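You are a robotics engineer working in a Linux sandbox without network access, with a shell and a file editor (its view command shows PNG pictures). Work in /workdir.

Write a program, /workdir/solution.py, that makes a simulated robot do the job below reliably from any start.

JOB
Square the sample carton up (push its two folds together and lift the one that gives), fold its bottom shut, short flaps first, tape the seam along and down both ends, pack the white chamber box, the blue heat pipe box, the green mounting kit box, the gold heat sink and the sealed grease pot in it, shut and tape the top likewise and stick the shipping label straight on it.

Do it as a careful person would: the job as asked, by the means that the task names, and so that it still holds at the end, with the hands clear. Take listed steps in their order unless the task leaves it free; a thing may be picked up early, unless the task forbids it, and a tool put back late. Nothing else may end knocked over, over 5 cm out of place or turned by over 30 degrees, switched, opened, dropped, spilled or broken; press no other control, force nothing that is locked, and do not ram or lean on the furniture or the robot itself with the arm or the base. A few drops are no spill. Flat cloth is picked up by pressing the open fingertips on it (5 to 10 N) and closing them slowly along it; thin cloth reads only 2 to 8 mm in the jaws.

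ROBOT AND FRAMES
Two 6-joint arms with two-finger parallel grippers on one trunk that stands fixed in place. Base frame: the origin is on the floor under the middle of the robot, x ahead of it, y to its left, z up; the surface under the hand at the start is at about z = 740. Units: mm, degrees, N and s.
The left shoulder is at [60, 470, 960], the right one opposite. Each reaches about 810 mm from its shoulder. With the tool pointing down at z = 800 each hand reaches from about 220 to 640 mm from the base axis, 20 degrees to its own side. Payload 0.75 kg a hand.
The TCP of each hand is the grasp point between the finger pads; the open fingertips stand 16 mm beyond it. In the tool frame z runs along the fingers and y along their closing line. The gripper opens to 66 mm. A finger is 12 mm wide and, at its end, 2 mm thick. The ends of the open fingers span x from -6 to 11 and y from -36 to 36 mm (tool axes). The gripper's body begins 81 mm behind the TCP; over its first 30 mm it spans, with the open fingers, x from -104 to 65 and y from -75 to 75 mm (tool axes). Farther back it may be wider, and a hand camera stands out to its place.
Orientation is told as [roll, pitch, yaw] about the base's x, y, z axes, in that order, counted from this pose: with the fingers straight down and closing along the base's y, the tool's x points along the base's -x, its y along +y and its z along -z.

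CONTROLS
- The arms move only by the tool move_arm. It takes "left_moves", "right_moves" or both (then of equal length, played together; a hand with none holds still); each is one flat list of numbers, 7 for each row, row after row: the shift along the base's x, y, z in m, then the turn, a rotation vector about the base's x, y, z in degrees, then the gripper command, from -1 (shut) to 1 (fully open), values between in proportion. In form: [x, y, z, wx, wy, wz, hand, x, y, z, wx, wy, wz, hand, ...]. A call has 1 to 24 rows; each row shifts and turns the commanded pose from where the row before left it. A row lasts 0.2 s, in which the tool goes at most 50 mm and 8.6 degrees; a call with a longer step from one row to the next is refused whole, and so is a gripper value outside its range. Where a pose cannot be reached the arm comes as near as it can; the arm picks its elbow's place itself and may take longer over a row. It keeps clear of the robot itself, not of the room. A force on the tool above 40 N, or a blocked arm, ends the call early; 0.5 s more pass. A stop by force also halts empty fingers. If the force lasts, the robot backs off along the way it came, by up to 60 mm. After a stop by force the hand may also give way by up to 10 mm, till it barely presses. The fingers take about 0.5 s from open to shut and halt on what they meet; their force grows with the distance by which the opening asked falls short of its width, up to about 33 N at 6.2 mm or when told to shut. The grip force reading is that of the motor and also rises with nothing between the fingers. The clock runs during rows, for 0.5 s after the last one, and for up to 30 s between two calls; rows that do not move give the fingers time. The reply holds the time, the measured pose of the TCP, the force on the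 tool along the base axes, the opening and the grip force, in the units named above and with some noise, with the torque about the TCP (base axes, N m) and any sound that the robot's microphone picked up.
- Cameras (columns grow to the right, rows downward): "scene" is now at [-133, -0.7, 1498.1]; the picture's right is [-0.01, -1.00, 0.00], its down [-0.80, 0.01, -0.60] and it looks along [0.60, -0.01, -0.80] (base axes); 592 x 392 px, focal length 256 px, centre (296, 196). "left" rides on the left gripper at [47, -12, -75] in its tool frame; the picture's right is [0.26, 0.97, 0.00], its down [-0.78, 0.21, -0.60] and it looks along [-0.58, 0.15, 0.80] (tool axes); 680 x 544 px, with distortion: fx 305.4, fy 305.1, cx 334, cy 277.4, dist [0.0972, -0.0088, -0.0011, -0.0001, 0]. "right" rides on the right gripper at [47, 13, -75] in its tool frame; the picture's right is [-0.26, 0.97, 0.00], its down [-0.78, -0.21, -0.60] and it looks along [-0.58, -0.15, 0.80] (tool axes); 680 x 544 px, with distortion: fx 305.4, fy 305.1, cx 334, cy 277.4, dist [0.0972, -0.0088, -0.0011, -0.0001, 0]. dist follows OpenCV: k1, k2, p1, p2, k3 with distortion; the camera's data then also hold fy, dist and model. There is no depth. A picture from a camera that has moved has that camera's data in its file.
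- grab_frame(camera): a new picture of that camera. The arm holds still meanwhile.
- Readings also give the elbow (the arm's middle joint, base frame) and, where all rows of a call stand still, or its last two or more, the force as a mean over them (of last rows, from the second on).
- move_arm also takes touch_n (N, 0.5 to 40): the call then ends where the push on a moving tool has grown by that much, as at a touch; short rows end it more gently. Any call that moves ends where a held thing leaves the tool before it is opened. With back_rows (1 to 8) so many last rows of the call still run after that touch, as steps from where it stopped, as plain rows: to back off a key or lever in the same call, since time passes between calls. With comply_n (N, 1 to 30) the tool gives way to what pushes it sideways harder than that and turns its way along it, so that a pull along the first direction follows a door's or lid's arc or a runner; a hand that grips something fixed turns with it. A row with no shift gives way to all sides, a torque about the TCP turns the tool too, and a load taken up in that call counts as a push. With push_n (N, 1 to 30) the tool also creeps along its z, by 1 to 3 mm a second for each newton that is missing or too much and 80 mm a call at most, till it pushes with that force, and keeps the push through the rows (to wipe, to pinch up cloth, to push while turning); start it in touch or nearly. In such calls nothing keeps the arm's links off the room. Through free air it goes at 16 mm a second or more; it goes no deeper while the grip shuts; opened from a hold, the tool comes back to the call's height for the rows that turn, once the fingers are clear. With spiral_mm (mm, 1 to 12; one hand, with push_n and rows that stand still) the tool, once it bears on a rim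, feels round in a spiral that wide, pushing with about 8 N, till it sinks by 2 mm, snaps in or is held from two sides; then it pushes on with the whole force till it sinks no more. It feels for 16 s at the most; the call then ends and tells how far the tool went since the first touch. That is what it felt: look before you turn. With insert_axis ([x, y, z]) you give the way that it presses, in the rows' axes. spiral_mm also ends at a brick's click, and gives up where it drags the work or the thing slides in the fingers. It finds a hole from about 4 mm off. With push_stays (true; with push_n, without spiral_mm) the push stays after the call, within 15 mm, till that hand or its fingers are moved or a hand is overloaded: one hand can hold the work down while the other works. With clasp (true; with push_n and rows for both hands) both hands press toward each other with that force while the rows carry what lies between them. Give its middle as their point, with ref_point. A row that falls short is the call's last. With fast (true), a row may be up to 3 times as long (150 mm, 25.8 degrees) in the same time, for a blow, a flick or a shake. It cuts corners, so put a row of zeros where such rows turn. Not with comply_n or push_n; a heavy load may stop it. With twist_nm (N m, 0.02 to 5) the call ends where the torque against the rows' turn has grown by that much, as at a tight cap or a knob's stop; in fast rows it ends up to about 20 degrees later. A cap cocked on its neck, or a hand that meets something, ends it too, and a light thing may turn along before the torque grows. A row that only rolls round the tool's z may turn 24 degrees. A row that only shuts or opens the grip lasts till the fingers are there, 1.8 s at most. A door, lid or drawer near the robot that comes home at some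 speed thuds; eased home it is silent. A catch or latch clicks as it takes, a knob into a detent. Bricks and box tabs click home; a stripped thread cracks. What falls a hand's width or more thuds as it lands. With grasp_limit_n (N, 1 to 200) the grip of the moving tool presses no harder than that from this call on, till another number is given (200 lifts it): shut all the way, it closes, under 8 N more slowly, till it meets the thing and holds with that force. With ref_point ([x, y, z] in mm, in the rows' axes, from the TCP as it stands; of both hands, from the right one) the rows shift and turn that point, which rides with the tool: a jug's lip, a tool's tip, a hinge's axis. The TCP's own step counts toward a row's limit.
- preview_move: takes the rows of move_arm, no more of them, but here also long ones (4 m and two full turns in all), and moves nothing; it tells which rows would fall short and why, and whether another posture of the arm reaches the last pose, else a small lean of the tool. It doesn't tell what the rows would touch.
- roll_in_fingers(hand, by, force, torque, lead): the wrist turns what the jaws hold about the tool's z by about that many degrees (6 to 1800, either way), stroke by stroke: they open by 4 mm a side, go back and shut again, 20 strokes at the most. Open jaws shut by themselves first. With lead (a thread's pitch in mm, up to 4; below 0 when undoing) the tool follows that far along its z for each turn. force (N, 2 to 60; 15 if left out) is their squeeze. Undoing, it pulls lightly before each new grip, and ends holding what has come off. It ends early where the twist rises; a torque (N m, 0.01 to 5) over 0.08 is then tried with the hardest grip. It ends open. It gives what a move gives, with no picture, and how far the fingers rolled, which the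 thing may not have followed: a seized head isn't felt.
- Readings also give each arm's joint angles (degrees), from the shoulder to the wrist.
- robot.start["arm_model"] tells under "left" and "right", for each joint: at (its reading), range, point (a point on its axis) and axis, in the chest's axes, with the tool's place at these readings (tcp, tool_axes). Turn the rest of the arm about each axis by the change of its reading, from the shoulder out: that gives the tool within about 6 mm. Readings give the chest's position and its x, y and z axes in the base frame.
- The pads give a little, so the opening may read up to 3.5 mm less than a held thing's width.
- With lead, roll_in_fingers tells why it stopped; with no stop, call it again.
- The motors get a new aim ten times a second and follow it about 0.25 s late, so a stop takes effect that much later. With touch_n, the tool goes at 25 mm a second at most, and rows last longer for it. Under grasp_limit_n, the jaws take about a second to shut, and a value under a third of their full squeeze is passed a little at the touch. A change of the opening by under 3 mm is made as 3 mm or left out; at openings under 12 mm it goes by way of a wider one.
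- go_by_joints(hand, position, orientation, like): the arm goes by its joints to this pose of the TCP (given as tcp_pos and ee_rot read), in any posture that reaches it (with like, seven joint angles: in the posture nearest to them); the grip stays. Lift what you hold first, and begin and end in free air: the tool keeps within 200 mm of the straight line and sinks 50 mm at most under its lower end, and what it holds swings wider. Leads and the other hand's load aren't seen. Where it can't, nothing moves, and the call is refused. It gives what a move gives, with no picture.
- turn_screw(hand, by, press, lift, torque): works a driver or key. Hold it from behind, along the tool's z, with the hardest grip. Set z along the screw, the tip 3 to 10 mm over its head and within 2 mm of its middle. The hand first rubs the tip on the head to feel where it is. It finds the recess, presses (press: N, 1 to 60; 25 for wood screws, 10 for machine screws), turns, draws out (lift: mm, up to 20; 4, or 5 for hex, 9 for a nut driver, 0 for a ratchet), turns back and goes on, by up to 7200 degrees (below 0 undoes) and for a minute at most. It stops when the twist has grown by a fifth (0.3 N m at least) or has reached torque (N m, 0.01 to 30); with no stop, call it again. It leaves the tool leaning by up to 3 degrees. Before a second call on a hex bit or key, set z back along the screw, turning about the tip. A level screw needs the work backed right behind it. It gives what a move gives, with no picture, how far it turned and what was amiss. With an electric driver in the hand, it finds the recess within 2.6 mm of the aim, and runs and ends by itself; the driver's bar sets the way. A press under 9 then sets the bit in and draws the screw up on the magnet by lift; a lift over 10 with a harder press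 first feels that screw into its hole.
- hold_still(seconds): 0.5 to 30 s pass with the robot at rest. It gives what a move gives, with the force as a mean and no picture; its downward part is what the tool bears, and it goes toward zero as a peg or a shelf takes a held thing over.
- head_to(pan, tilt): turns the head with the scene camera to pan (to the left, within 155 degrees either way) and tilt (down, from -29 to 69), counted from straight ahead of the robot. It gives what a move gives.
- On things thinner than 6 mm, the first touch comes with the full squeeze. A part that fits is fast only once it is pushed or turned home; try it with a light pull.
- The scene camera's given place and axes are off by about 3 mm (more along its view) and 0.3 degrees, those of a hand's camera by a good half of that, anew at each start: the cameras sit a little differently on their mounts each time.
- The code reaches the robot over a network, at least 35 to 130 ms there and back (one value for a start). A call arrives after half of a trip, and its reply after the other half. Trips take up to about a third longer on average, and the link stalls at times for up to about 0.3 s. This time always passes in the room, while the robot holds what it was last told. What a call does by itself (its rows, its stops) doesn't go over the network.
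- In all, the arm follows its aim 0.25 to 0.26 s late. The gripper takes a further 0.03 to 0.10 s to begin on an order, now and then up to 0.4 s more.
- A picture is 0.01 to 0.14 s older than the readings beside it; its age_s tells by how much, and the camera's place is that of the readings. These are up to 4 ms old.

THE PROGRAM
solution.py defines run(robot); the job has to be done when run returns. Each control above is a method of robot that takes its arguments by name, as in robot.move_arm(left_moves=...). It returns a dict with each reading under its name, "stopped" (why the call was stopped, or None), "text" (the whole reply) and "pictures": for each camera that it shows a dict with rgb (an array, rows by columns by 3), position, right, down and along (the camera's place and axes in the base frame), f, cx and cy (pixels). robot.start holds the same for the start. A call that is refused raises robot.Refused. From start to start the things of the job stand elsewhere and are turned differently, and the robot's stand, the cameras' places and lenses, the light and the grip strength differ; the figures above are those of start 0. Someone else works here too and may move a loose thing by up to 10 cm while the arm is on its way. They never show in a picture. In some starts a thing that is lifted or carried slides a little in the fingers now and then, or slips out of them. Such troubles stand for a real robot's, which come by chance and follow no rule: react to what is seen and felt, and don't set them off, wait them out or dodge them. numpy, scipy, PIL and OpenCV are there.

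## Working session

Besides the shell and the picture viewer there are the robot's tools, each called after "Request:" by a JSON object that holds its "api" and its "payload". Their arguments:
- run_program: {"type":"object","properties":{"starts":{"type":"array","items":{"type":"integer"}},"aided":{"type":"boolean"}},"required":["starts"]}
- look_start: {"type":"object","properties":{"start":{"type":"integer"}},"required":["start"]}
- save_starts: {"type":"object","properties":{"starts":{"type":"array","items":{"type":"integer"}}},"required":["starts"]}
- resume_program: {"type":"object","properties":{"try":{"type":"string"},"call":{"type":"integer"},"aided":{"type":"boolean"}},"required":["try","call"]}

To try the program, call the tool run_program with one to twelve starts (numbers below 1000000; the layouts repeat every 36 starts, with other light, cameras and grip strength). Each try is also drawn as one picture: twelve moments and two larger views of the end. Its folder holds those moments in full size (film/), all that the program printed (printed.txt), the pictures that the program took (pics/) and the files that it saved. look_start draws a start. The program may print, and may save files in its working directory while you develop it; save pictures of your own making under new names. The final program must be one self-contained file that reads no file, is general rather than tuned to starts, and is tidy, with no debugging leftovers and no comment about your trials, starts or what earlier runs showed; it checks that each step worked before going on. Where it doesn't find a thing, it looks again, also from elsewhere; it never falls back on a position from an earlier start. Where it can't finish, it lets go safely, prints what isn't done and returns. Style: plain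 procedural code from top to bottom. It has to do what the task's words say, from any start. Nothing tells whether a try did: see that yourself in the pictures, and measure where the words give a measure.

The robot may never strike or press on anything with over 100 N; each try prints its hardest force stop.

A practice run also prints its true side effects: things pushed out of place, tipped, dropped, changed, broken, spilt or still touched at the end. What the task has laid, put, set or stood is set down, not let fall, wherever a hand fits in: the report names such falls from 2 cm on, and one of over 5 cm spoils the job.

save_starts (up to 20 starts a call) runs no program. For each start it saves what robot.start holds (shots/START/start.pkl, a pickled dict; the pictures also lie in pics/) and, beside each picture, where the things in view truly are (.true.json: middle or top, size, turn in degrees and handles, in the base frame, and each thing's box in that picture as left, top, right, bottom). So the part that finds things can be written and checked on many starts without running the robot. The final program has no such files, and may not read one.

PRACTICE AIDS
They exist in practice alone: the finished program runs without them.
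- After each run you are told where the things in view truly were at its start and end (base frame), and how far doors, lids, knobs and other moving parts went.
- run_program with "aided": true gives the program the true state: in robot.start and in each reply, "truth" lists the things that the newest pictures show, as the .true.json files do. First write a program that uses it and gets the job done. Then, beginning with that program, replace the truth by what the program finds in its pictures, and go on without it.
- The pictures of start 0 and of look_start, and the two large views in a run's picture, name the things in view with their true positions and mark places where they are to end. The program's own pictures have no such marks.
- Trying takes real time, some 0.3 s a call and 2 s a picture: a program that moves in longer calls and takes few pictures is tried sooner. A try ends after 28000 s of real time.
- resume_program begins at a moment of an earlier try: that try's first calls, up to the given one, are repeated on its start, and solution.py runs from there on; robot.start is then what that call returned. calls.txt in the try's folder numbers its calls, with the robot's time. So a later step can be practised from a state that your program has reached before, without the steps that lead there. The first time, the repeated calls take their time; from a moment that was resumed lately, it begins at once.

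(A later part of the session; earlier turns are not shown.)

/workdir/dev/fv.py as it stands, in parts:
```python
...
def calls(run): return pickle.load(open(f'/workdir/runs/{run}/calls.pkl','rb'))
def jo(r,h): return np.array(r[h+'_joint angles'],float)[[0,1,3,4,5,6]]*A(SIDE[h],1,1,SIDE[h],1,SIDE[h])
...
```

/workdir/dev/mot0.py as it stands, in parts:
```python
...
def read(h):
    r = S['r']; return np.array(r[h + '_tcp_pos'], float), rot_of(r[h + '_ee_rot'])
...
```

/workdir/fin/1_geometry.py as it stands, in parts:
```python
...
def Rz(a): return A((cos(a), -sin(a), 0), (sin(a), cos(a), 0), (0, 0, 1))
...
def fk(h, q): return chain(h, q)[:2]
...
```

```bash
cd /workdir; cat > dev/t15.py <<'E'
exec(open('/workdir/dev/fv.py').read())
def I(v): return ' '.join('%.0f'%x for x in v)
for run in sorted(glob.glob(f'/workdir/runs/{sys.argv[1]}_start*'),key=lambda s:int(s.split('t')[-1])):
    C=calls(run.split('/')[-1]); out=[]
    for i,(name,kw,r,st,who) in enumerate(C):
        if not who.startswith('jaws<take_gun'): continue
        def gun(r): return next((t for t in r.get('truth',[]) if t['name']=='red tape gun'),None)
        g=gun(C[i-1][2]); p,R=fk('right',jo(C[i-1][2],'right')+st['offset']['right']); l=p-fk('right',st['goal']['right'])[0]
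        out.append('| %s w%.0f lag %s'%(I(Rz(g['yaw']).T@(p-g['centre'])) if g else '?',r['right_width'],I(l)))
    if out: print(run[-7:].strip('_start'),*out)
E
python3 dev/t15.py 033; python3 dev/t15.py 030; grep -h "held" runs/033_start[125]/log.txt | cut -c1-60; python3 dev/t13.py 033 stand_up | head -6; grep -h "land" runs/033_start[0-9]/log.txt | cut -d' ' -f2- | tr '\n' ';' | cut -c1-900
```

```text
0 | -48 -14 -5 w22 lag 0 2 1 | -46 -13 -3 w22 lag 0 1 3 | -45 -14 -4 w27 lag 1 -0 2
1 | -47 -19 -5 w22 lag 0 2 1 | -46 -19 -7 w26 lag 0 2 -1 | -48 -18 -6 w22 lag -0 2 0
2 | -48 -23 -2 w22 lag 1 -1 4 | -48 -20 -2 w21 lag 1 0 4 | -50 -22 -3 w22 lag -0 -1 3
5 | -48 -17 -5 w22 lag -4 2 1 | -47 -18 -6 w22 lag -2 1 0 | -46 -18 -5 w22 lag -1 1 1
6 | -44 -15 -4 w23 lag -0 3 2 | -48 -18 -8 w22 lag -4 -1 -2 | -46 -17 -8 w22 lag -2 0 -2
8 | -46 -13 -5 w22 lag -2 2 1 | -45 -16 -4 w22 lag -1 -0 2 | -42 -16 -5 w27 lag 2 1 1
9 | -36 -17 -2 w22 lag 1 -1 4 | -36 -17 -2 w22 lag 1 -1 4 | -36 -16 -2 w22 lag -0 0 4
13 | -39 -19 -6 w23 lag -1 1 0 | -34 -14 -4 w23 lag 2 5 2 | -37 -18 -6 w27 lag -1 2 -0
15 | -55 -18 -4 w22 lag 1 -0 2 | -54 -16 -4 w27 lag 0 1 2 | -52 -15 -4 w27 lag 3 2 2
22 | -43 -20 -8 w27 lag 2 0 -2 | -46 -17 -4 w22 lag -2 2 2 | -45 -19 -5 w22 lag -1 1 1
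24 | -51 -17 -7 w23 lag -1 0 -1 | -50 -15 -7 w23 lag -1 1 -1 | -50 -15 -6 w23 lag 0 2 -0
0 | -49 -13 -4 w22 lag 1 1 2 | -48 -13 -4 w22 lag 0 0 2
3 | -51 -17 -5 w22 lag -2 1 1 | -50 -19 -6 w22 lag -2 -0 -0
4 | -53 -12 -5 w22 lag -3 3 1 | -49 -13 -5 w27 lag 2 2 1 | -51 -11 -5 w22 lag -1 2 1
5 | -50 -20 -6 w22 lag -2 -0 0 | -50 -19 -5 w22 lag -3 0 1 | -52 -19 -5 w22 lag -4 1 1
6 | -46 -18 -7 w22 lag -1 -0 -1 | -51 -14 -7 w22 lag -3 3 -1
8 | -46 -15 -4 w22 lag 0 1 2 | -46 -17 -6 w22 lag 2 0 0
15 | -55 -16 -5 w22 lag 3 2 1 | -57 -15 -4 w22 lag 0 2 2 | -57 -15 -5 w22 lag -1 1 1
22 | -44 -16 -6 w22 lag 2 3 -0 | -46 -21 -4 w22 lag 0 -1 2 | -47 -19 -7 w22 lag -1 0 -1
203 held [-47 -5 -7 -0.5] 0.72 22 err(e a z) [2 -7 -2]
286 held [-48 -5 -6 -0.3] 0.61 22 err(e a z) [2 -7 -2]
200 held [-47 -4 -6 1.4] 0.58 22 err(e a z) [-4 -3 -2]
271 held [-47 -4 -9 0.5] 0.97 21 err(e a z) [-5 -1 -4]
316 held [-49 -4 -7 0.3] 0.53 22 err(e a z) [-3 -2 -2]
171 held [-52 -7 -8 -0.8] 0.36 22 err(e a z) [5 -3 -2]
239 held [-52 -7 -7 -0.4] 0.32 22 err(e a z) [5 -4 -2]
303 held [-52 -7 -6 0.2] 0.33 22 err(e a z) [6 -3 -1]
0 | s11 z-2,0 F32,29 | s11 z-4,-2 F19,20
1 | s13 z-1,0 F37,37 | s13 z-4,-2 F23,21
2 | s11 z-2,-1 F34,32 | s11 z-4,-3 F20,21
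5 | s12 z-1,1 F36,37 | s12 z-5,-3 F22,24
6 | s14 z0,-0 F2,4! | s14 z-0,-0 F2,3! | s14 z-0,-0 F38,38 | s14 z-5,-4 F22,24
8 | s10 z0,0 F29,28 | s10 z-2,-3 F21,17
land 9 [0.65] [10];land 6 [-1.52] [6];land 15 [-0.52 1.14] [10 8];land 9 [0.71] [9];land 9 [1.45] [16];land 9 [2.33] [13];land 9 [1.34] [10];land 6 [3] [8];land 15 [0.35 2.11] [11 10];land 9 [-0.1] [10];land 9 [0.99] [10];land 9 [1.41] [11];land 9 [-0.26] [7];land 6 [-0.97] [5];land 9 [-0.65 1.98] [8 10];land 9 [1.81] [14];land 9 [1.19] [11];land 12 [4] [10];land 12 [-0.8 2.25] [9 10];land 9 [3] [24];land 9 [0.78] [15];land 15 [-1.91 -0.06] [8 9];land 9 [1.78] [26];land 9 [1.03] [16];land 6 [0.31] [2.1];land 12 [4] [9];land 15 [4 1.77] [11 9];land 12 [4] [22];land 9 [1.34] [4];land 12 [7] [8];land 12 [2.1] [22];land 12 [-0.78 6] [8 11];
```

```bash
cd /workdir; wc -l fin/*.py; cat fin/7_tape.py
```

```text
  104 fin/1_geometry.py
  229 fin/2_vision.py
  192 fin/3_motion.py
  105 fin/4_looking.py
  180 fin/5_carton.py
  136 fin/6_goods.py
  111 fin/7_tape.py
   53 fin/8_label.py
   37 fin/9_run.py
 1147 total
ROLLER, GRIP, CORNER = A(141, -52, 0), A(-44, -17, -6), A(141, -63, -29)
GUN_BALLS = A(*[(x, -17, 0, 15) for x in (-140, -115, -90, -65)], *[(*p, 30) for p in ring(33, 8, 0, 30)[::4]], (100, -30, 0, 30), (128, -42, 0, 29))
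GUN_HELD = A(GRIP[0], GRIP[2], -10, 0)
def carry_gun(x, kg=0.35):
    middle, R = gun_in_tool(x); S['gun held'] = x
    carry('right', middle, kg, np.column_stack([middle + GUN_BALLS[:, :3] @ R.T, GUN_BALLS[:, 3]]))
def holding(p, R, x=None):
    """The pose of the hand that puts the held gun at p, R."""
    middle, axes = gun_in_tool(S['gun held'] if x is None else x); tool = R @ axes.T
    return p - tool @ middle, tool, 0
def gun_way(place):
    """The grip on the lying gun, and the poses that roll it upright on its roller's end and lift it."""
    p, R = solid('gun', *place)[:2]
    def grip(roll): return p + R @ GRIP, R @ Rx(roll) @ gun_in_tool(GUN_HELD)[1].T, 50
    def suits(roll): return all(q is not None and q[3] < 0 for q in (ik('right', backed(grip(roll), by), -1, 3) for by in (0, 70)))
    def rolled(by, up=0): return holding(p + R @ CORNER - R @ Rx(by) @ CORNER + up * A(0, 0.45, 1), Rz(-up / 7) @ R @ Rx(by), GUN_HELD)
    roll = next(filter(suits, range(4, 30, 2)), None)
    need(roll is not None, 'the tape gun cannot be reached')
    return grip(roll), [rolled(by) for by in np.linspace(roll, 57, 8)], [rolled(57, up) for up in (10, 30, 60, 100, 140)]
def take_gun():
    know(['gun']); before = S['places']['gun']; grip, _, _ = gun_way(before)
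    travel(right=(ik('right', backed(grip, 70), -1), 50)); close_look('right', 'gun'); place = S['places']['gun']
    need(np.all(np.abs(wrap(place - before)) < 25), 'the tape gun has been moved')
    grip, rolling, lifting = gun_way(place); settle('right'); go(step=15, wait=1, right=grip); jaws(right=0); forget('gun')
    need(abs(width('right') - 21.8) < 4, 'the grip missed the tape gun')
    if np.linalg.norm(S['gun home'][:2] - place[:2]) > 45: S['gun home'] = place
    carry_gun(GUN_HELD, 0.1); track(14, right=rolling); carry_gun(GUN_HELD); track(25, right=lifting); measure_gun()
def measure_gun():
    """Sees how the gun hangs in the fingers."""
    x, miss = find_held_gun(look('right'), A(-48, -6, -2, 0))
    need(miss < 1.5 and width('right') > 17, 'the tape gun is not well in the fingers')
    carry_gun(x)
def put_gun():
    grip, rolling, lifting = gun_way(S['gun home'])
    travel(right=(solve('right', lifting[-1]), 0)); track(25, right=lifting[::-1]); carry_gun(S['gun held'], 0.1); track(14, right=rolling[::-1] + [shifted(grip, 0, 0)])
    carry('right'); S['gun held'] = None; jaws(right=50); go(step=20, right=backed(grip, 70)); note('gun', S['gun home'])
def gun_at(x, z, rise):
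    """The roller's middle at x of the carton and z over its top, with the handle raised by that angle from the way of the stroke."""
    p, R, _ = S['carton']; gun = R @ A((0, 1, 0), (0, 0, -1), (-1, 0, 0)) @ Rz(90 - rise)
    return holding(p + R @ A(x, S['aside'], TOP + z) - gun @ ROLLER, gun)
def twist():
    """The torque of the carton on the gun, about the hand's axis; it is negative where the roller is pushed back."""
    R = goal('right')[1]; weight = np.cross(R @ S['load']['right'][0] / 1000, -3.9 * UP)
    return float(R[:, 2] @ (A(*S['reply']['right_ft_torque']) - weight))
def roll(states): track(11, right=[gun_at(*state) for state in states])
def roll_until(states, low, high):
    """Goes on state by state till the twist lies between low and high, and tells the state."""
    for state in states:
        roll([state] * 2)
        if low < twist() < high: return state
    raise Trouble('the roller did not find the end of the carton')
def up_far_end():
    """Presses the roller on the far end, rolls the tape up till it springs over the edge, and sets it on the top."""
    def room(rise): return clearance('right', [solve('right', gun_at(END + 36, z, rise)) for z in (-66, -10)], obstacles('carton', 'table')).min()
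    rise = next((rise for rise in (128, 124, 120, 116, 112) if room(rise) > 8), 108)
    travel(right=(solve('right', gun_at(END + 40, -20, rise - 6)), 0)); roll([(END + 36, z, rise) for z in (-67, -62, -62, -62)]); settle('right')
    x, low, _ = roll_until([(END + 22 - by, -66 + 0.55 * by, rise) for by in range(0, 56, 4)], -9, rise / 150 - 1.25)
    roll([(x - 3, z, rise - 1) for z in np.linspace(low + 6, -4, 5)])
    _, z, _ = roll_until([(x - 3, z, rise - 2) for z in range(4, 60, 4)], -0.2, 9)
    for z in (z + 9, z + 18, z + 27):
        roll([(x - 3, z, rise - 4), (x - 4, z, 108), (x - 5, z / 2, 105), (x - 6, 0, 102), (x - 10, -5, 98), (85, -6, 92), (85, -6, 92)])
        if twist() > -0.45: return
        roll([(x - 6, 0, 104)])
    raise Trouble('the roller did not get onto the top')
def along_top():
    """Rolls the tape along the seam and off its end. The lower the handle, the more the gun gives, so the deeper it is led."""
    def state(x):
        rise = np.interp(x, (-END, -70, 85), (38, 54, 92))
        return x, np.interp(rise, (38, 45, 60, 80), (-17, -16, -13, -7)), rise
    roll([state(x) for x in np.linspace(75, -END, 19)])
    return roll_until([state(-END - x) for x in range(5, 70, 4)], -0.25, 9)
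def down_near_end(x, z, _):
    """Brings the roller back against the near end, rolls down it, and tips the gun till its blade cuts."""
    def low(x, z):
        """The state with the handle as low as the robot's platform allows; the lower, the less the gun is pried in the fingers."""
        return x, z, next(rise for rise in range(15, 60) if gun_at(x, z, rise)[0][2] > 924)
    S['aside'] += 8; roll([(x, z + 1, 28), low(x, z + 3)])
    x, z, _ = roll_until([low(x + by, z + 3 + 0.6 * by) for by in range(6, 60, 4)], 0.4, 9)
    states = [low(x, z - by) for by in (0, 8, 16, 24, 32, 42, 42)]; first = states[0][2]
    states = [(x + 3 + 0.45 * (rise - first), z, rise) for x, z, rise in states]; roll(states); x, z, rise = states[-1]
    for more in range(6, 48, 6):
        roll([(x + more / 6, z - more / 5, rise + more)] * 2)
        if S['sounds'][-1:] == ['snap']: break
    rise += more; roll([(x - 8, z - 8, rise), (x - 22, z - 8, rise), (x - 36, z - 2, 50), (x - 46, z + 18, 50), (x - 52, 30, 50)])
def lay_tape():
    """The left hand holds the flaps down, first across the seam and then beside it, while the right draws the gun along."""
    p, R, _ = S['carton']; S['aside'] = -5
    def across(z): return at_tip(p + R @ A(-75, 0, TOP + z), leaning(-R[:, 0], 25), 66, 8)
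    def beside(z, y=60): return at_tip(p + R @ A(0, y, TOP + z), leaning(R[:, 1], 42), 66, 8)
    reach(left=[across(75)]); go(step=12, wait=1, left=across(-16)); note_carton(S['carton'], (90, 90), (90, 90))
    up_far_end()
    go(step=15, left=across(25)); go(left=beside(25)); go(step=12, wait=1, left=beside(-20, 69))
    down_near_end(*along_top()); go(step=15, left=beside(10)); go(left=beside(60)); park('left')
def tape_shows(cam, spots):
    """By how much the seam is more orange than the card beside it, at these (x, z) of the carton."""
    p, R, _ = S['carton']; points = p + A(*[[(x, y, z) for y in range(-60, 61, 5)] for x, z in spots]) @ R.T
    share = np.median(sample(cam['share'], project(cam, points)), axis=0)
    return float(np.median(share[10:15]) - np.median(np.append(share[:5], share[-5:])))
def tape_gaps(posture):
    """The stretches of the seam on which no tape is seen."""
    see_carton(posture, 90, 90); p, R, _ = S['carton']; scene = look('scene')
    far = view('right', p + R @ A(250, -110, 150), p + R @ A(END, 0, 20)) or view('right', p + R @ A(200, -150, 190), p + R @ A(END, 0, 20))
    spots = [('the top', scene, [(x + d, TOP + 2) for d in (-4, 0, 4)]) for x in range(-110, 111, 20)]
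    for name, cams, x in (('the far end', far, END + 2), ('the near end', [scene], -END - 2)):
        spots += [(name, cam, [(x, TOP - z + d) for d in (-3, 0, 3)]) for z in (15, 31, 50) for cam in cams]
    return sorted({name for name, cam, where in spots if tape_shows(cam, where) < 0.07})
def tape_seam(posture):
    see_carton(posture, (52, 90), 90); take_gun(); lay_tape(); put_gun(); gaps = tape_gaps(posture)
    need(not gaps, 'tape is lacking on ' + ' and '.join(gaps)); need(S['sounds'][-1:] == ['snap'], 'the tape was not cut')
def tape_bottom(): tape_seam(standing)
def tape_top(): tape_seam(upright)
```

```bash
cd /workdir; cat fin/3_motion.py; cat dev/build.sh; cat dev/ed.py
```

```text
PARKED = {h: A(SIDE[h] * 20, -25, 115, 0, 75, SIDE[h] * 20) for h in HANDS}
HAND_BALLS = A(*[(x, y, -96, 19) for x in (-11, 11) for y in (-62, -31, 0, 31, 62)], (-86, 0, -113, 27), (-60, 0, -112, 22), (-35, 0, -112, 20), (47, -10, -90, 21), (47, 10, -90, 21), (0, 0, -130, 37), (0, 0, -165, 37), (0, 0, -200, 37))
FINGER_BALLS = A((2.5, 2, 10, 6.5), (2.5, 4, -2, 8), (2.5, 6, -16, 10), (2.5, 8, -34, 13), (2.5, 12, -57, 18))
ROOM = {'table': [block((-400, -900, 600), (1400, 900, TABLE))], 'robot': [block((-420, -640, 700), (177, 640, 833)), block((-300, -60, 800), (-110, 60, 1600))]}
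def mirrored(h): return A(SIDE[h], 1, 1, SIDE[h], 1, SIDE[h])
def read_joints(h): return np.delete(A(*S['reply'][h + '_joint angles']), 2) * mirrored(h)
def joints(h): return read_joints(h) + S['offset'][h]
def width(h): return float(S['reply'][h + '_width'])
def goal(h): return fk(h, S['goal'][h])
def lag(h):
    """How far the hand is from where it was sent."""
    read = A(*S['reply'][h + '_tcp_pos'])
    return read + fk(h, joints(h))[0] - fk(h, read_joints(h))[0] - goal(h)[0]
def carry(h, middle=A(0, 0, 0), kg=0, balls=np.zeros((0, 4))):
    """Notes what a hand holds, in the tool's frame; with only h, that it is empty."""
    S['load'][h], S['held'][h] = (middle, kg), balls
def aim_for(h, q, way):
    """The pose to command so that the soft joints come to rest at q after turning the given way."""
    p, R, at, axes = chain(h, q); base, elbow, wrist = at[::2]; torque = np.zeros(6); load, kg = S['load'][h]
    masses = ((2, (base + elbow) / 2, 0.8), (3, elbow + 0.35 * (wrist - elbow), 0.32), (4, elbow + 0.85 * (wrist - elbow), 0.42), (6, p - R @ A(-10, 0, 125), 0.85), (6, p + R @ load, kg))
    for n, middle, mass in masses: torque[:n] += (np.cross((middle - at[:n]) / 1000, -9.81 * mass * UP) * axes[:n]).sum(1)
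    sag = A(0, 0.177, 0.05, 0.17, 0.5, 0) * torque; friction = A(0.22, 0.68 + 0.074 * abs(torque[1]), 0.52, 0.3, 0.3, 0.22)
    p, R = fk(h, q - S['offset'][h] - sag + way * friction)
    return p + S['trim'][h], R
def take_stock(h):
    """After a stop the command lies about where the arm is."""
    S['goal'][h], S['way'][h], S['trim'][h] = joints(h), np.zeros(6), np.zeros(3)
    S['aim'][h] = aim_for(h, S['goal'][h], 0); S['unsure'].add(h)
def jump(h, q):
    """Goes by the joints, also into the wrist's other posture, and so knows the command exactly."""
    S['trim'][h] = np.zeros(3); way = np.sign(q - S['goal'][h]); p, R = aim_for(h, q, way)
    like = np.insert((q - S['offset'][h]) * mirrored(h), 2, 0)
    S['reply'] = S['robot'].go_by_joints(hand=h, position=p.tolist(), orientation=rpy_of(R).tolist(), like=like.tolist())
    S['goal'][h], S['way'][h], S['aim'][h] = q, way, (p, R); S['unsure'].discard(h)
    if S['reply']['stopped']: take_stock(h); raise Trouble(S['reply']['stopped'])
def send(paths, pace):
    """Plays paths of (joint angles, jaw opening), at most pace mm a row. Tells at which entry it was stopped, or None."""
    rows = {h: [] for h in paths}; entry = []
    for i in range(max(len(path) for path in paths.values())):
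        steps = {}
        for h, path in paths.items():
            q, jaw = path[min(i, len(path) - 1)]; change = q - S['goal'][h]
            S['way'][h] = np.where(np.abs(change) > 0.03, np.sign(change), S['way'][h]); S['goal'][h] = q
            if jaw is not None: S['jaw'][h] = jaw
            old, new = S['aim'][h], aim_for(h, q, S['way'][h]); S['aim'][h] = new
            steps[h] = new[0] - old[0], turn_of(new[1] @ old[1].T)
        parts = int(max(max(np.linalg.norm(shift) / pace, np.linalg.norm(turn) / min(8.55, pace / 2.5)) for shift, turn in steps.values())) + 1
        for h, (shift, turn) in steps.items(): rows[h] += [[*shift / parts / 1000, *turn / parts, np.clip(S['jaw'][h] / 33 - 1, -1, 1)]] * parts
        entry += [i] * parts
    for first in range(0, len(entry), 24):
        S['reply'] = S['robot'].move_arm(**{h + '_moves': [float(v) for row in rows[h][first:first + 24] for v in row] for h in rows})
        S['sounds'] += re.findall(r'\b(rip|snap)\b', S['reply']['text'])
        if S['reply']['stopped'] or 'out of reach' in S['reply']['text']:
            for h in HANDS if 'other arm' in S['reply']['text'] else paths: take_stock(h)
            row = re.search(r'row (\d+)', S['reply']['stopped'] or '')
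            return entry[min(first + (int(row[1]) - 1 if row else 23), len(entry) - 1)]
    return None
def play(paths, pace=49.5):
    """Plays the paths; after a stop, which the joints' friction alone can cause, it goes on once more, slowly."""
    stop = send(paths, pace)
    if stop is not None and not ('left the tool' in S['reply']['text'] and any(len(S['held'][h]) for h in paths)):
        stop = send({h: path[min(stop, len(path) - 1):] for h, path in paths.items()}, min(pace, 9))
    need(stop is None, S['reply']['stopped'] or 'a pose was out of reach')
def solve(h, pose):
    q = ik(h, pose, np.sign(S['goal'][h][4]))
    need(q is not None, f'the {h} hand cannot reach {np.round(pose[0])}')
    return q
def track(pace=49.5, **ways):
    """Leads the hands through their poses. A pose is (place, axes, jaw opening or None)."""
    paths = {h: [(solve(h, pose), pose[2]) for pose in poses] for h, poses in ways.items()}
    for h, path in paths.items():
        need(np.abs(np.diff([S['goal'][h]] + [q for q, _ in path], axis=0)).max() < 50, f'the {h} wrist would have to turn over')
    play(paths, pace)
def line(a, b, n): return [(a[0] + (b[0] - a[0]) * t, turn_by(turn_of(b[1] @ a[1].T) * t) @ a[1], b[2]) for t in np.arange(1, n + 1) / n]
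def rows_for(a, b, step): return int(max(np.linalg.norm(b[0] - a[0]) / step, np.linalg.norm(turn_of(b[1] @ a[1].T)) / min(8, step / 3))) + 1
def dense(poses, step=30): return poses[:1] + [pose for a, b in zip(poses, poses[1:]) for pose in line(a, b, rows_for(a, b, step))]
def go(step=40, wait=0, **goals):
    """Leads the hands straight to their poses."""
    n = max(rows_for(goal(h), pose, step) for h, pose in goals.items())
    track(**{h: line(goal(h), pose, n) + [pose] * wait for h, pose in goals.items()})
def jaws(wait=4, **openings): play({h: [(S['goal'][h], opening)] * wait for h, opening in openings.items()})
def rest(seconds): S['reply'] = S['robot'].hold_still(seconds=seconds)
def settle(*hands):
    """In free air: trims the command by most of what the hand has missed its goal by."""
    for h in hands: S['trim'][h] = np.clip(S['trim'][h] - 0.8 * lag(h), -8, 8)
def shifted(pose, by, jaw=None): return pose[0] + by, pose[1], pose[2] if jaw is None and len(pose) > 2 else jaw
def backed(pose, by, jaw=None): return shifted(pose, -by * pose[1][:, 2], jaw)
def at_tip(tip, R, jaw, x=2.5, y=0):
    """The pose that puts the point (x, y) of the fingertips' end at tip."""
    return tip - R @ A(x, y, 16), R, jaw
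def leaning(out, tilt):
    """The axes of a hand that points down and leans towards out, its wide side uppermost."""
    return frame(-out * sin(tilt) - UP * cos(tilt), x=out - 0.1 * UP)
def pressing(h, tip, bearing=False):
    """The pose that puts the shut fingers' end on tip; bearing, it lies as much deeper as the arm gives under a light press."""
    inward = (shoulder(h) - tip) * A(1, 1, 0); far = np.linalg.norm(inward); depth = bearing * (1.5 + (far / 220) ** 2)
    return at_tip(tip - depth * UP, leaning(unit(inward), np.interp(far, (250, 450, 600, 760), (-10, 5, 22, 50))), 0, 8)
def touch(**poses):
    """Lowers the hands from just above their poses till they meet something. Tells for each how far above its pose that is."""
    height = dict.fromkeys(poses, 8); free = list(poses)
    go(step=7, wait=1, **{h: shifted(poses[h], height[h] * UP) for h in free}); loose = {h: min(lag(h)[2], 2) for h in poses}
    for _ in range(8):
        for h in free: height[h] -= 3
        go(wait=1, **{h: shifted(poses[h], height[h] * UP) for h in free}); free = [h for h in free if lag(h)[2] < loose[h] + 2]
        if not free: return {h: height[h] + lag(h)[2] for h in poses}
    raise Trouble('the fingers met nothing')
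def land(depth, *hands):
    """Lowers the hands, by depth at most, till what they hold stands on something. Tells how far they were sent."""
    def borne(): return np.mean([lag(h)[2] + S['reply'][h + '_force'][2] / 4 for h in hands])
    start = {h: goal(h) for h in hands}; loose = borne(); down = 0
    while down < depth and borne() < loose + 4:
        down += 3
        if send({h: [(solve(h, shifted(start[h], -down * UP)), None)] * 2 for h in hands}, 10) is not None: break
    return down
def turns(axis, degrees):
    M = np.zeros((len(degrees), 3, 3)); i, j = (axis + 1) % 3, (axis + 2) % 3
    M[:, axis, axis] = 1; M[:, i, i] = M[:, j, j] = cos(degrees); M[:, j, i] = sin(degrees); M[:, i, j] = -sin(degrees)
    return M
def balls(h, Q, jaw=None, fingers=True):
    """Balls that cover the arm and what it holds, for each row of joint angles: their middles and radii."""
    Q = np.atleast_2d(Q); finger = FINGER_BALLS + A(0, (S['jaw'][h] if jaw is None else jaw) / 2, 0, 0)
    R2 = turns(2, Q[:, 0]) @ turns(1, Q[:, 1]); R3 = R2 @ turns(1, Q[:, 2]); R6 = R3 @ turns(2, Q[:, 3]) @ turns(1, Q[:, 4]) @ turns(2, Q[:, 5])
    elbow = shoulder(h) + R2 @ A(59.55, 0, 300); wrist = elbow + 300 * R3[:, :, 2]
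    own = np.vstack([HAND_BALLS] + [finger, finger * A(1, -1, 1, 1), S['held'][h]] * fingers)
    hand = wrist[:, None] + (own[:, :3] + 199.7 * UP) @ R6.transpose(0, 2, 1)
    arm = [elbow + (wrist - elbow) * t for t in np.linspace(0, 0.86, 7)] + [shoulder(h) + (elbow - shoulder(h)) * t for t in (0.4, 0.6, 0.8)]
    return np.concatenate([hand, np.stack(arm, 1)], 1), np.append(own[:, 3], [34] * 10)
def arms_gap(one, two): return (np.linalg.norm(one[0][:, :, None] - two[0][:, None], axis=-1) - one[1][:, None] - two[1]).min((1, 2))
def obstacles(*but): return [box for name, boxes in {**ROOM, **S['things']}.items() if name not in but for box in boxes]
def clearance(h, Q, boxes, jaw=None, fingers=True):
    middles, radii = balls(h, Q, jaw, fingers)
    return (box_gap(middles, boxes) - radii).min(1)
def route(h, end, beside, jaw):
    """Corners of a short way by the joints that keeps clear of all things and of the other arm at the angles beside."""
    start = S['goal'][h]; boxes = obstacles(); rival = balls(other(h), beside); dice = np.random.default_rng(1); weight = A(1, 1.2, 0.8, 0.4, 0.5, 0.3)
    def gaps(Q): return np.minimum(clearance(h, Q, boxes, jaw), arms_gap(balls(h, Q, jaw), rival) - 10)
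    tight = np.minimum(gaps([start, end]) - 2, 25)
    def free(a, b):
        Q = np.linspace(a, b, int(np.abs(b - a) @ weight / 2.5) + 3)
        wanted = np.minimum(*(np.minimum(25, gap + 0.8 * np.abs(Q - q) @ weight) for gap, q in zip(tight, (start, end))))
        return np.all(gaps(Q) >= wanted)
    if free(start, end): return [start, end]
    trees = [[[start]], [[end]]]
    for n in range(900):
        mine, theirs = trees[n % 2], trees[1 - n % 2]; root = mine[dice.integers(len(mine)) if n > 60 else 0]
        stray = A(SIDE[h] * -8, -22, 0, 0, 0, 0) + dice.normal(size=6) * A(16, 14, 20, 18, 18, 18)
        via = root[-1] + (theirs[0][0] - root[-1]) * dice.uniform(0, 0.7) * (n % 6 < 4) + min(1, 0.25 + n / 80) * stray * (1 if n % 6 < 4 else 0.3)
        via = np.clip(via, (-120, -70, 30, -170, -100, -170), (120, 65, 150, 170, 118, 170)); via[4] = np.sign(root[-1][4]) * max(22, abs(via[4]))
        if not free(root[-1], via): continue
        mine.append(root + [via])
        for mate in sorted(theirs, key=lambda way: np.abs(way[-1] - via) @ weight + 30 * len(way))[:3]:
            if free(via, mate[-1]): return (mine[-1] + mate[::-1])[::-1 if n % 2 else 1]
    raise Trouble(f'the {h} hand finds no free way')
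def route_path(h, end, jaw, beside):
    """The route as a path whose entries are about one row apart."""
    stops = route(h, end, beside, max(S['jaw'][h], jaw or 0)); path = []; S['trim'][h] = np.zeros(3)
    for a, b in zip(stops, stops[1:]):
        poses = [fk(h, q) for q in np.linspace(a, b, 7)]
        rows = max(max(np.linalg.norm(u[0] - v[0]) / 45, np.linalg.norm(turn_of(u[1] @ v[1].T)) / 7.8) for u, v in zip(poses, poses[1:]))
        path += [(q, jaw) for q in np.linspace(a, b, int(max(6 * rows, np.abs(b - a).max() / 12)) + 2)[1:]]
    return path + path[-1:]
def travel(pace=49.5, **goals):
    """Brings the hands through free air to their goals, given as (joint angles, jaw opening)."""
    if len(goals) == 2 and all(q[4] * S['goal'][h][4] > 0 for h, (q, _) in goals.items()):
        paths = {h: route_path(h, *goals[h], PARKED[other(h)]) for h in HANDS}; rows = range(max(len(path) for path in paths.values()))
        gap = arms_gap(*(balls(h, [path[min(i, len(path) - 1)][0] for i in rows]) for h, path in paths.items()))
        if gap.min() >= min(30, gap[0] - 2, gap[-1] - 2): return play(paths, pace)
    for h in sorted(goals, key=lambda h: -arms_gap(balls(h, goals[h][0]), balls(other(h), S['goal'][other(h)]))[0]):
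        path = route_path(h, *goals[h], S['goal'][other(h)]); bend = A(*[q[4] for q, _ in path]) * np.sign(S['goal'][h][4])
        if bend[-1] < 0:
            first, last = np.argmax(bend < 10), np.argmax(bend < max(-12, bend[-1] + 0.01))
            if first: play({h: path[:first]}, pace)
            jump(h, path[last][0]); path = path[last:]
        play({h: path}, pace)
def park(*hands):
    away = [h for h in hands if np.abs(S['goal'][h] - PARKED[h]).max() > 4]
    if away: travel(**{h: (PARKED[h], None if len(S['held'][h]) else 66) for h in away})
    for h in sorted(S['unsure'].intersection(hands)): jump(h, PARKED[h])
def plan(h, poses):
    """Joint angles for all poses, in one posture of the wrist, and how many degrees of room they leave."""
    best = (None, -9)
    for bend in (1, -1):
        Q = [ik(h, pose, bend) for pose in poses]
        if any(q is None for q in Q) or np.abs(np.diff(Q, axis=0)).max(initial=0) > 90: continue
        Q = np.array(Q); room = min((Q - LIMITS[:, 0]).min(), (LIMITS[:, 1] - Q).min(), np.abs(Q[:, 4]).min() - 8, Q[:, 2].min() - 25)
        if best[1] < min(room, 3): best = Q, room
    return best
def reach(**ways):
    """Brings each hand to the first of its poses, in a posture of the wrist that suits all of them."""
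    plans = {h: plan(h, poses)[0] for h, poses in ways.items()}
    for h, Q in plans.items(): need(Q is not None, f'the {h} hand cannot follow its way from {np.round(ways[h][0][0])}')
    travel(**{h: (Q[0], ways[h][0][2]) for h, Q in plans.items()}); settle(*ways)
#!/bin/bash
# build.sh [last step] [run step]
cd /workdir; (echo "import os; os.environ['OMP_NUM_THREADS'] = os.environ['OPENBLAS_NUM_THREADS'] = '1'"; cat dev/dog.py fin/[1-9]_*.py; echo "WATCH, TRIES, LAST, RESUME = ${WATCH:-4200}, ${TRIES:-9}, '$1', '$2 $3'.split()"; cat dev/wrap.py) > solution.py; python3 -m py_compile solution.py
def sub(f,a,b):
    f=f if '/' in f else __import__('glob').glob(f'/workdir/fin/{f}_*.py')[0]; s=open(f).read(); assert s.count(a)>=1,(f,a); open(f,'w').write(s.replace(a,b))
def put(f,start,end,new):
    f=f if '/' in f else __import__('glob').glob(f'/workdir/fin/{f}_*.py')[0]; s=open(f).read(); i=s.index(start); j=s.index(end,i+1) if end else len(s); open(f,'w').write(s[:i]+new+s[j:])
```

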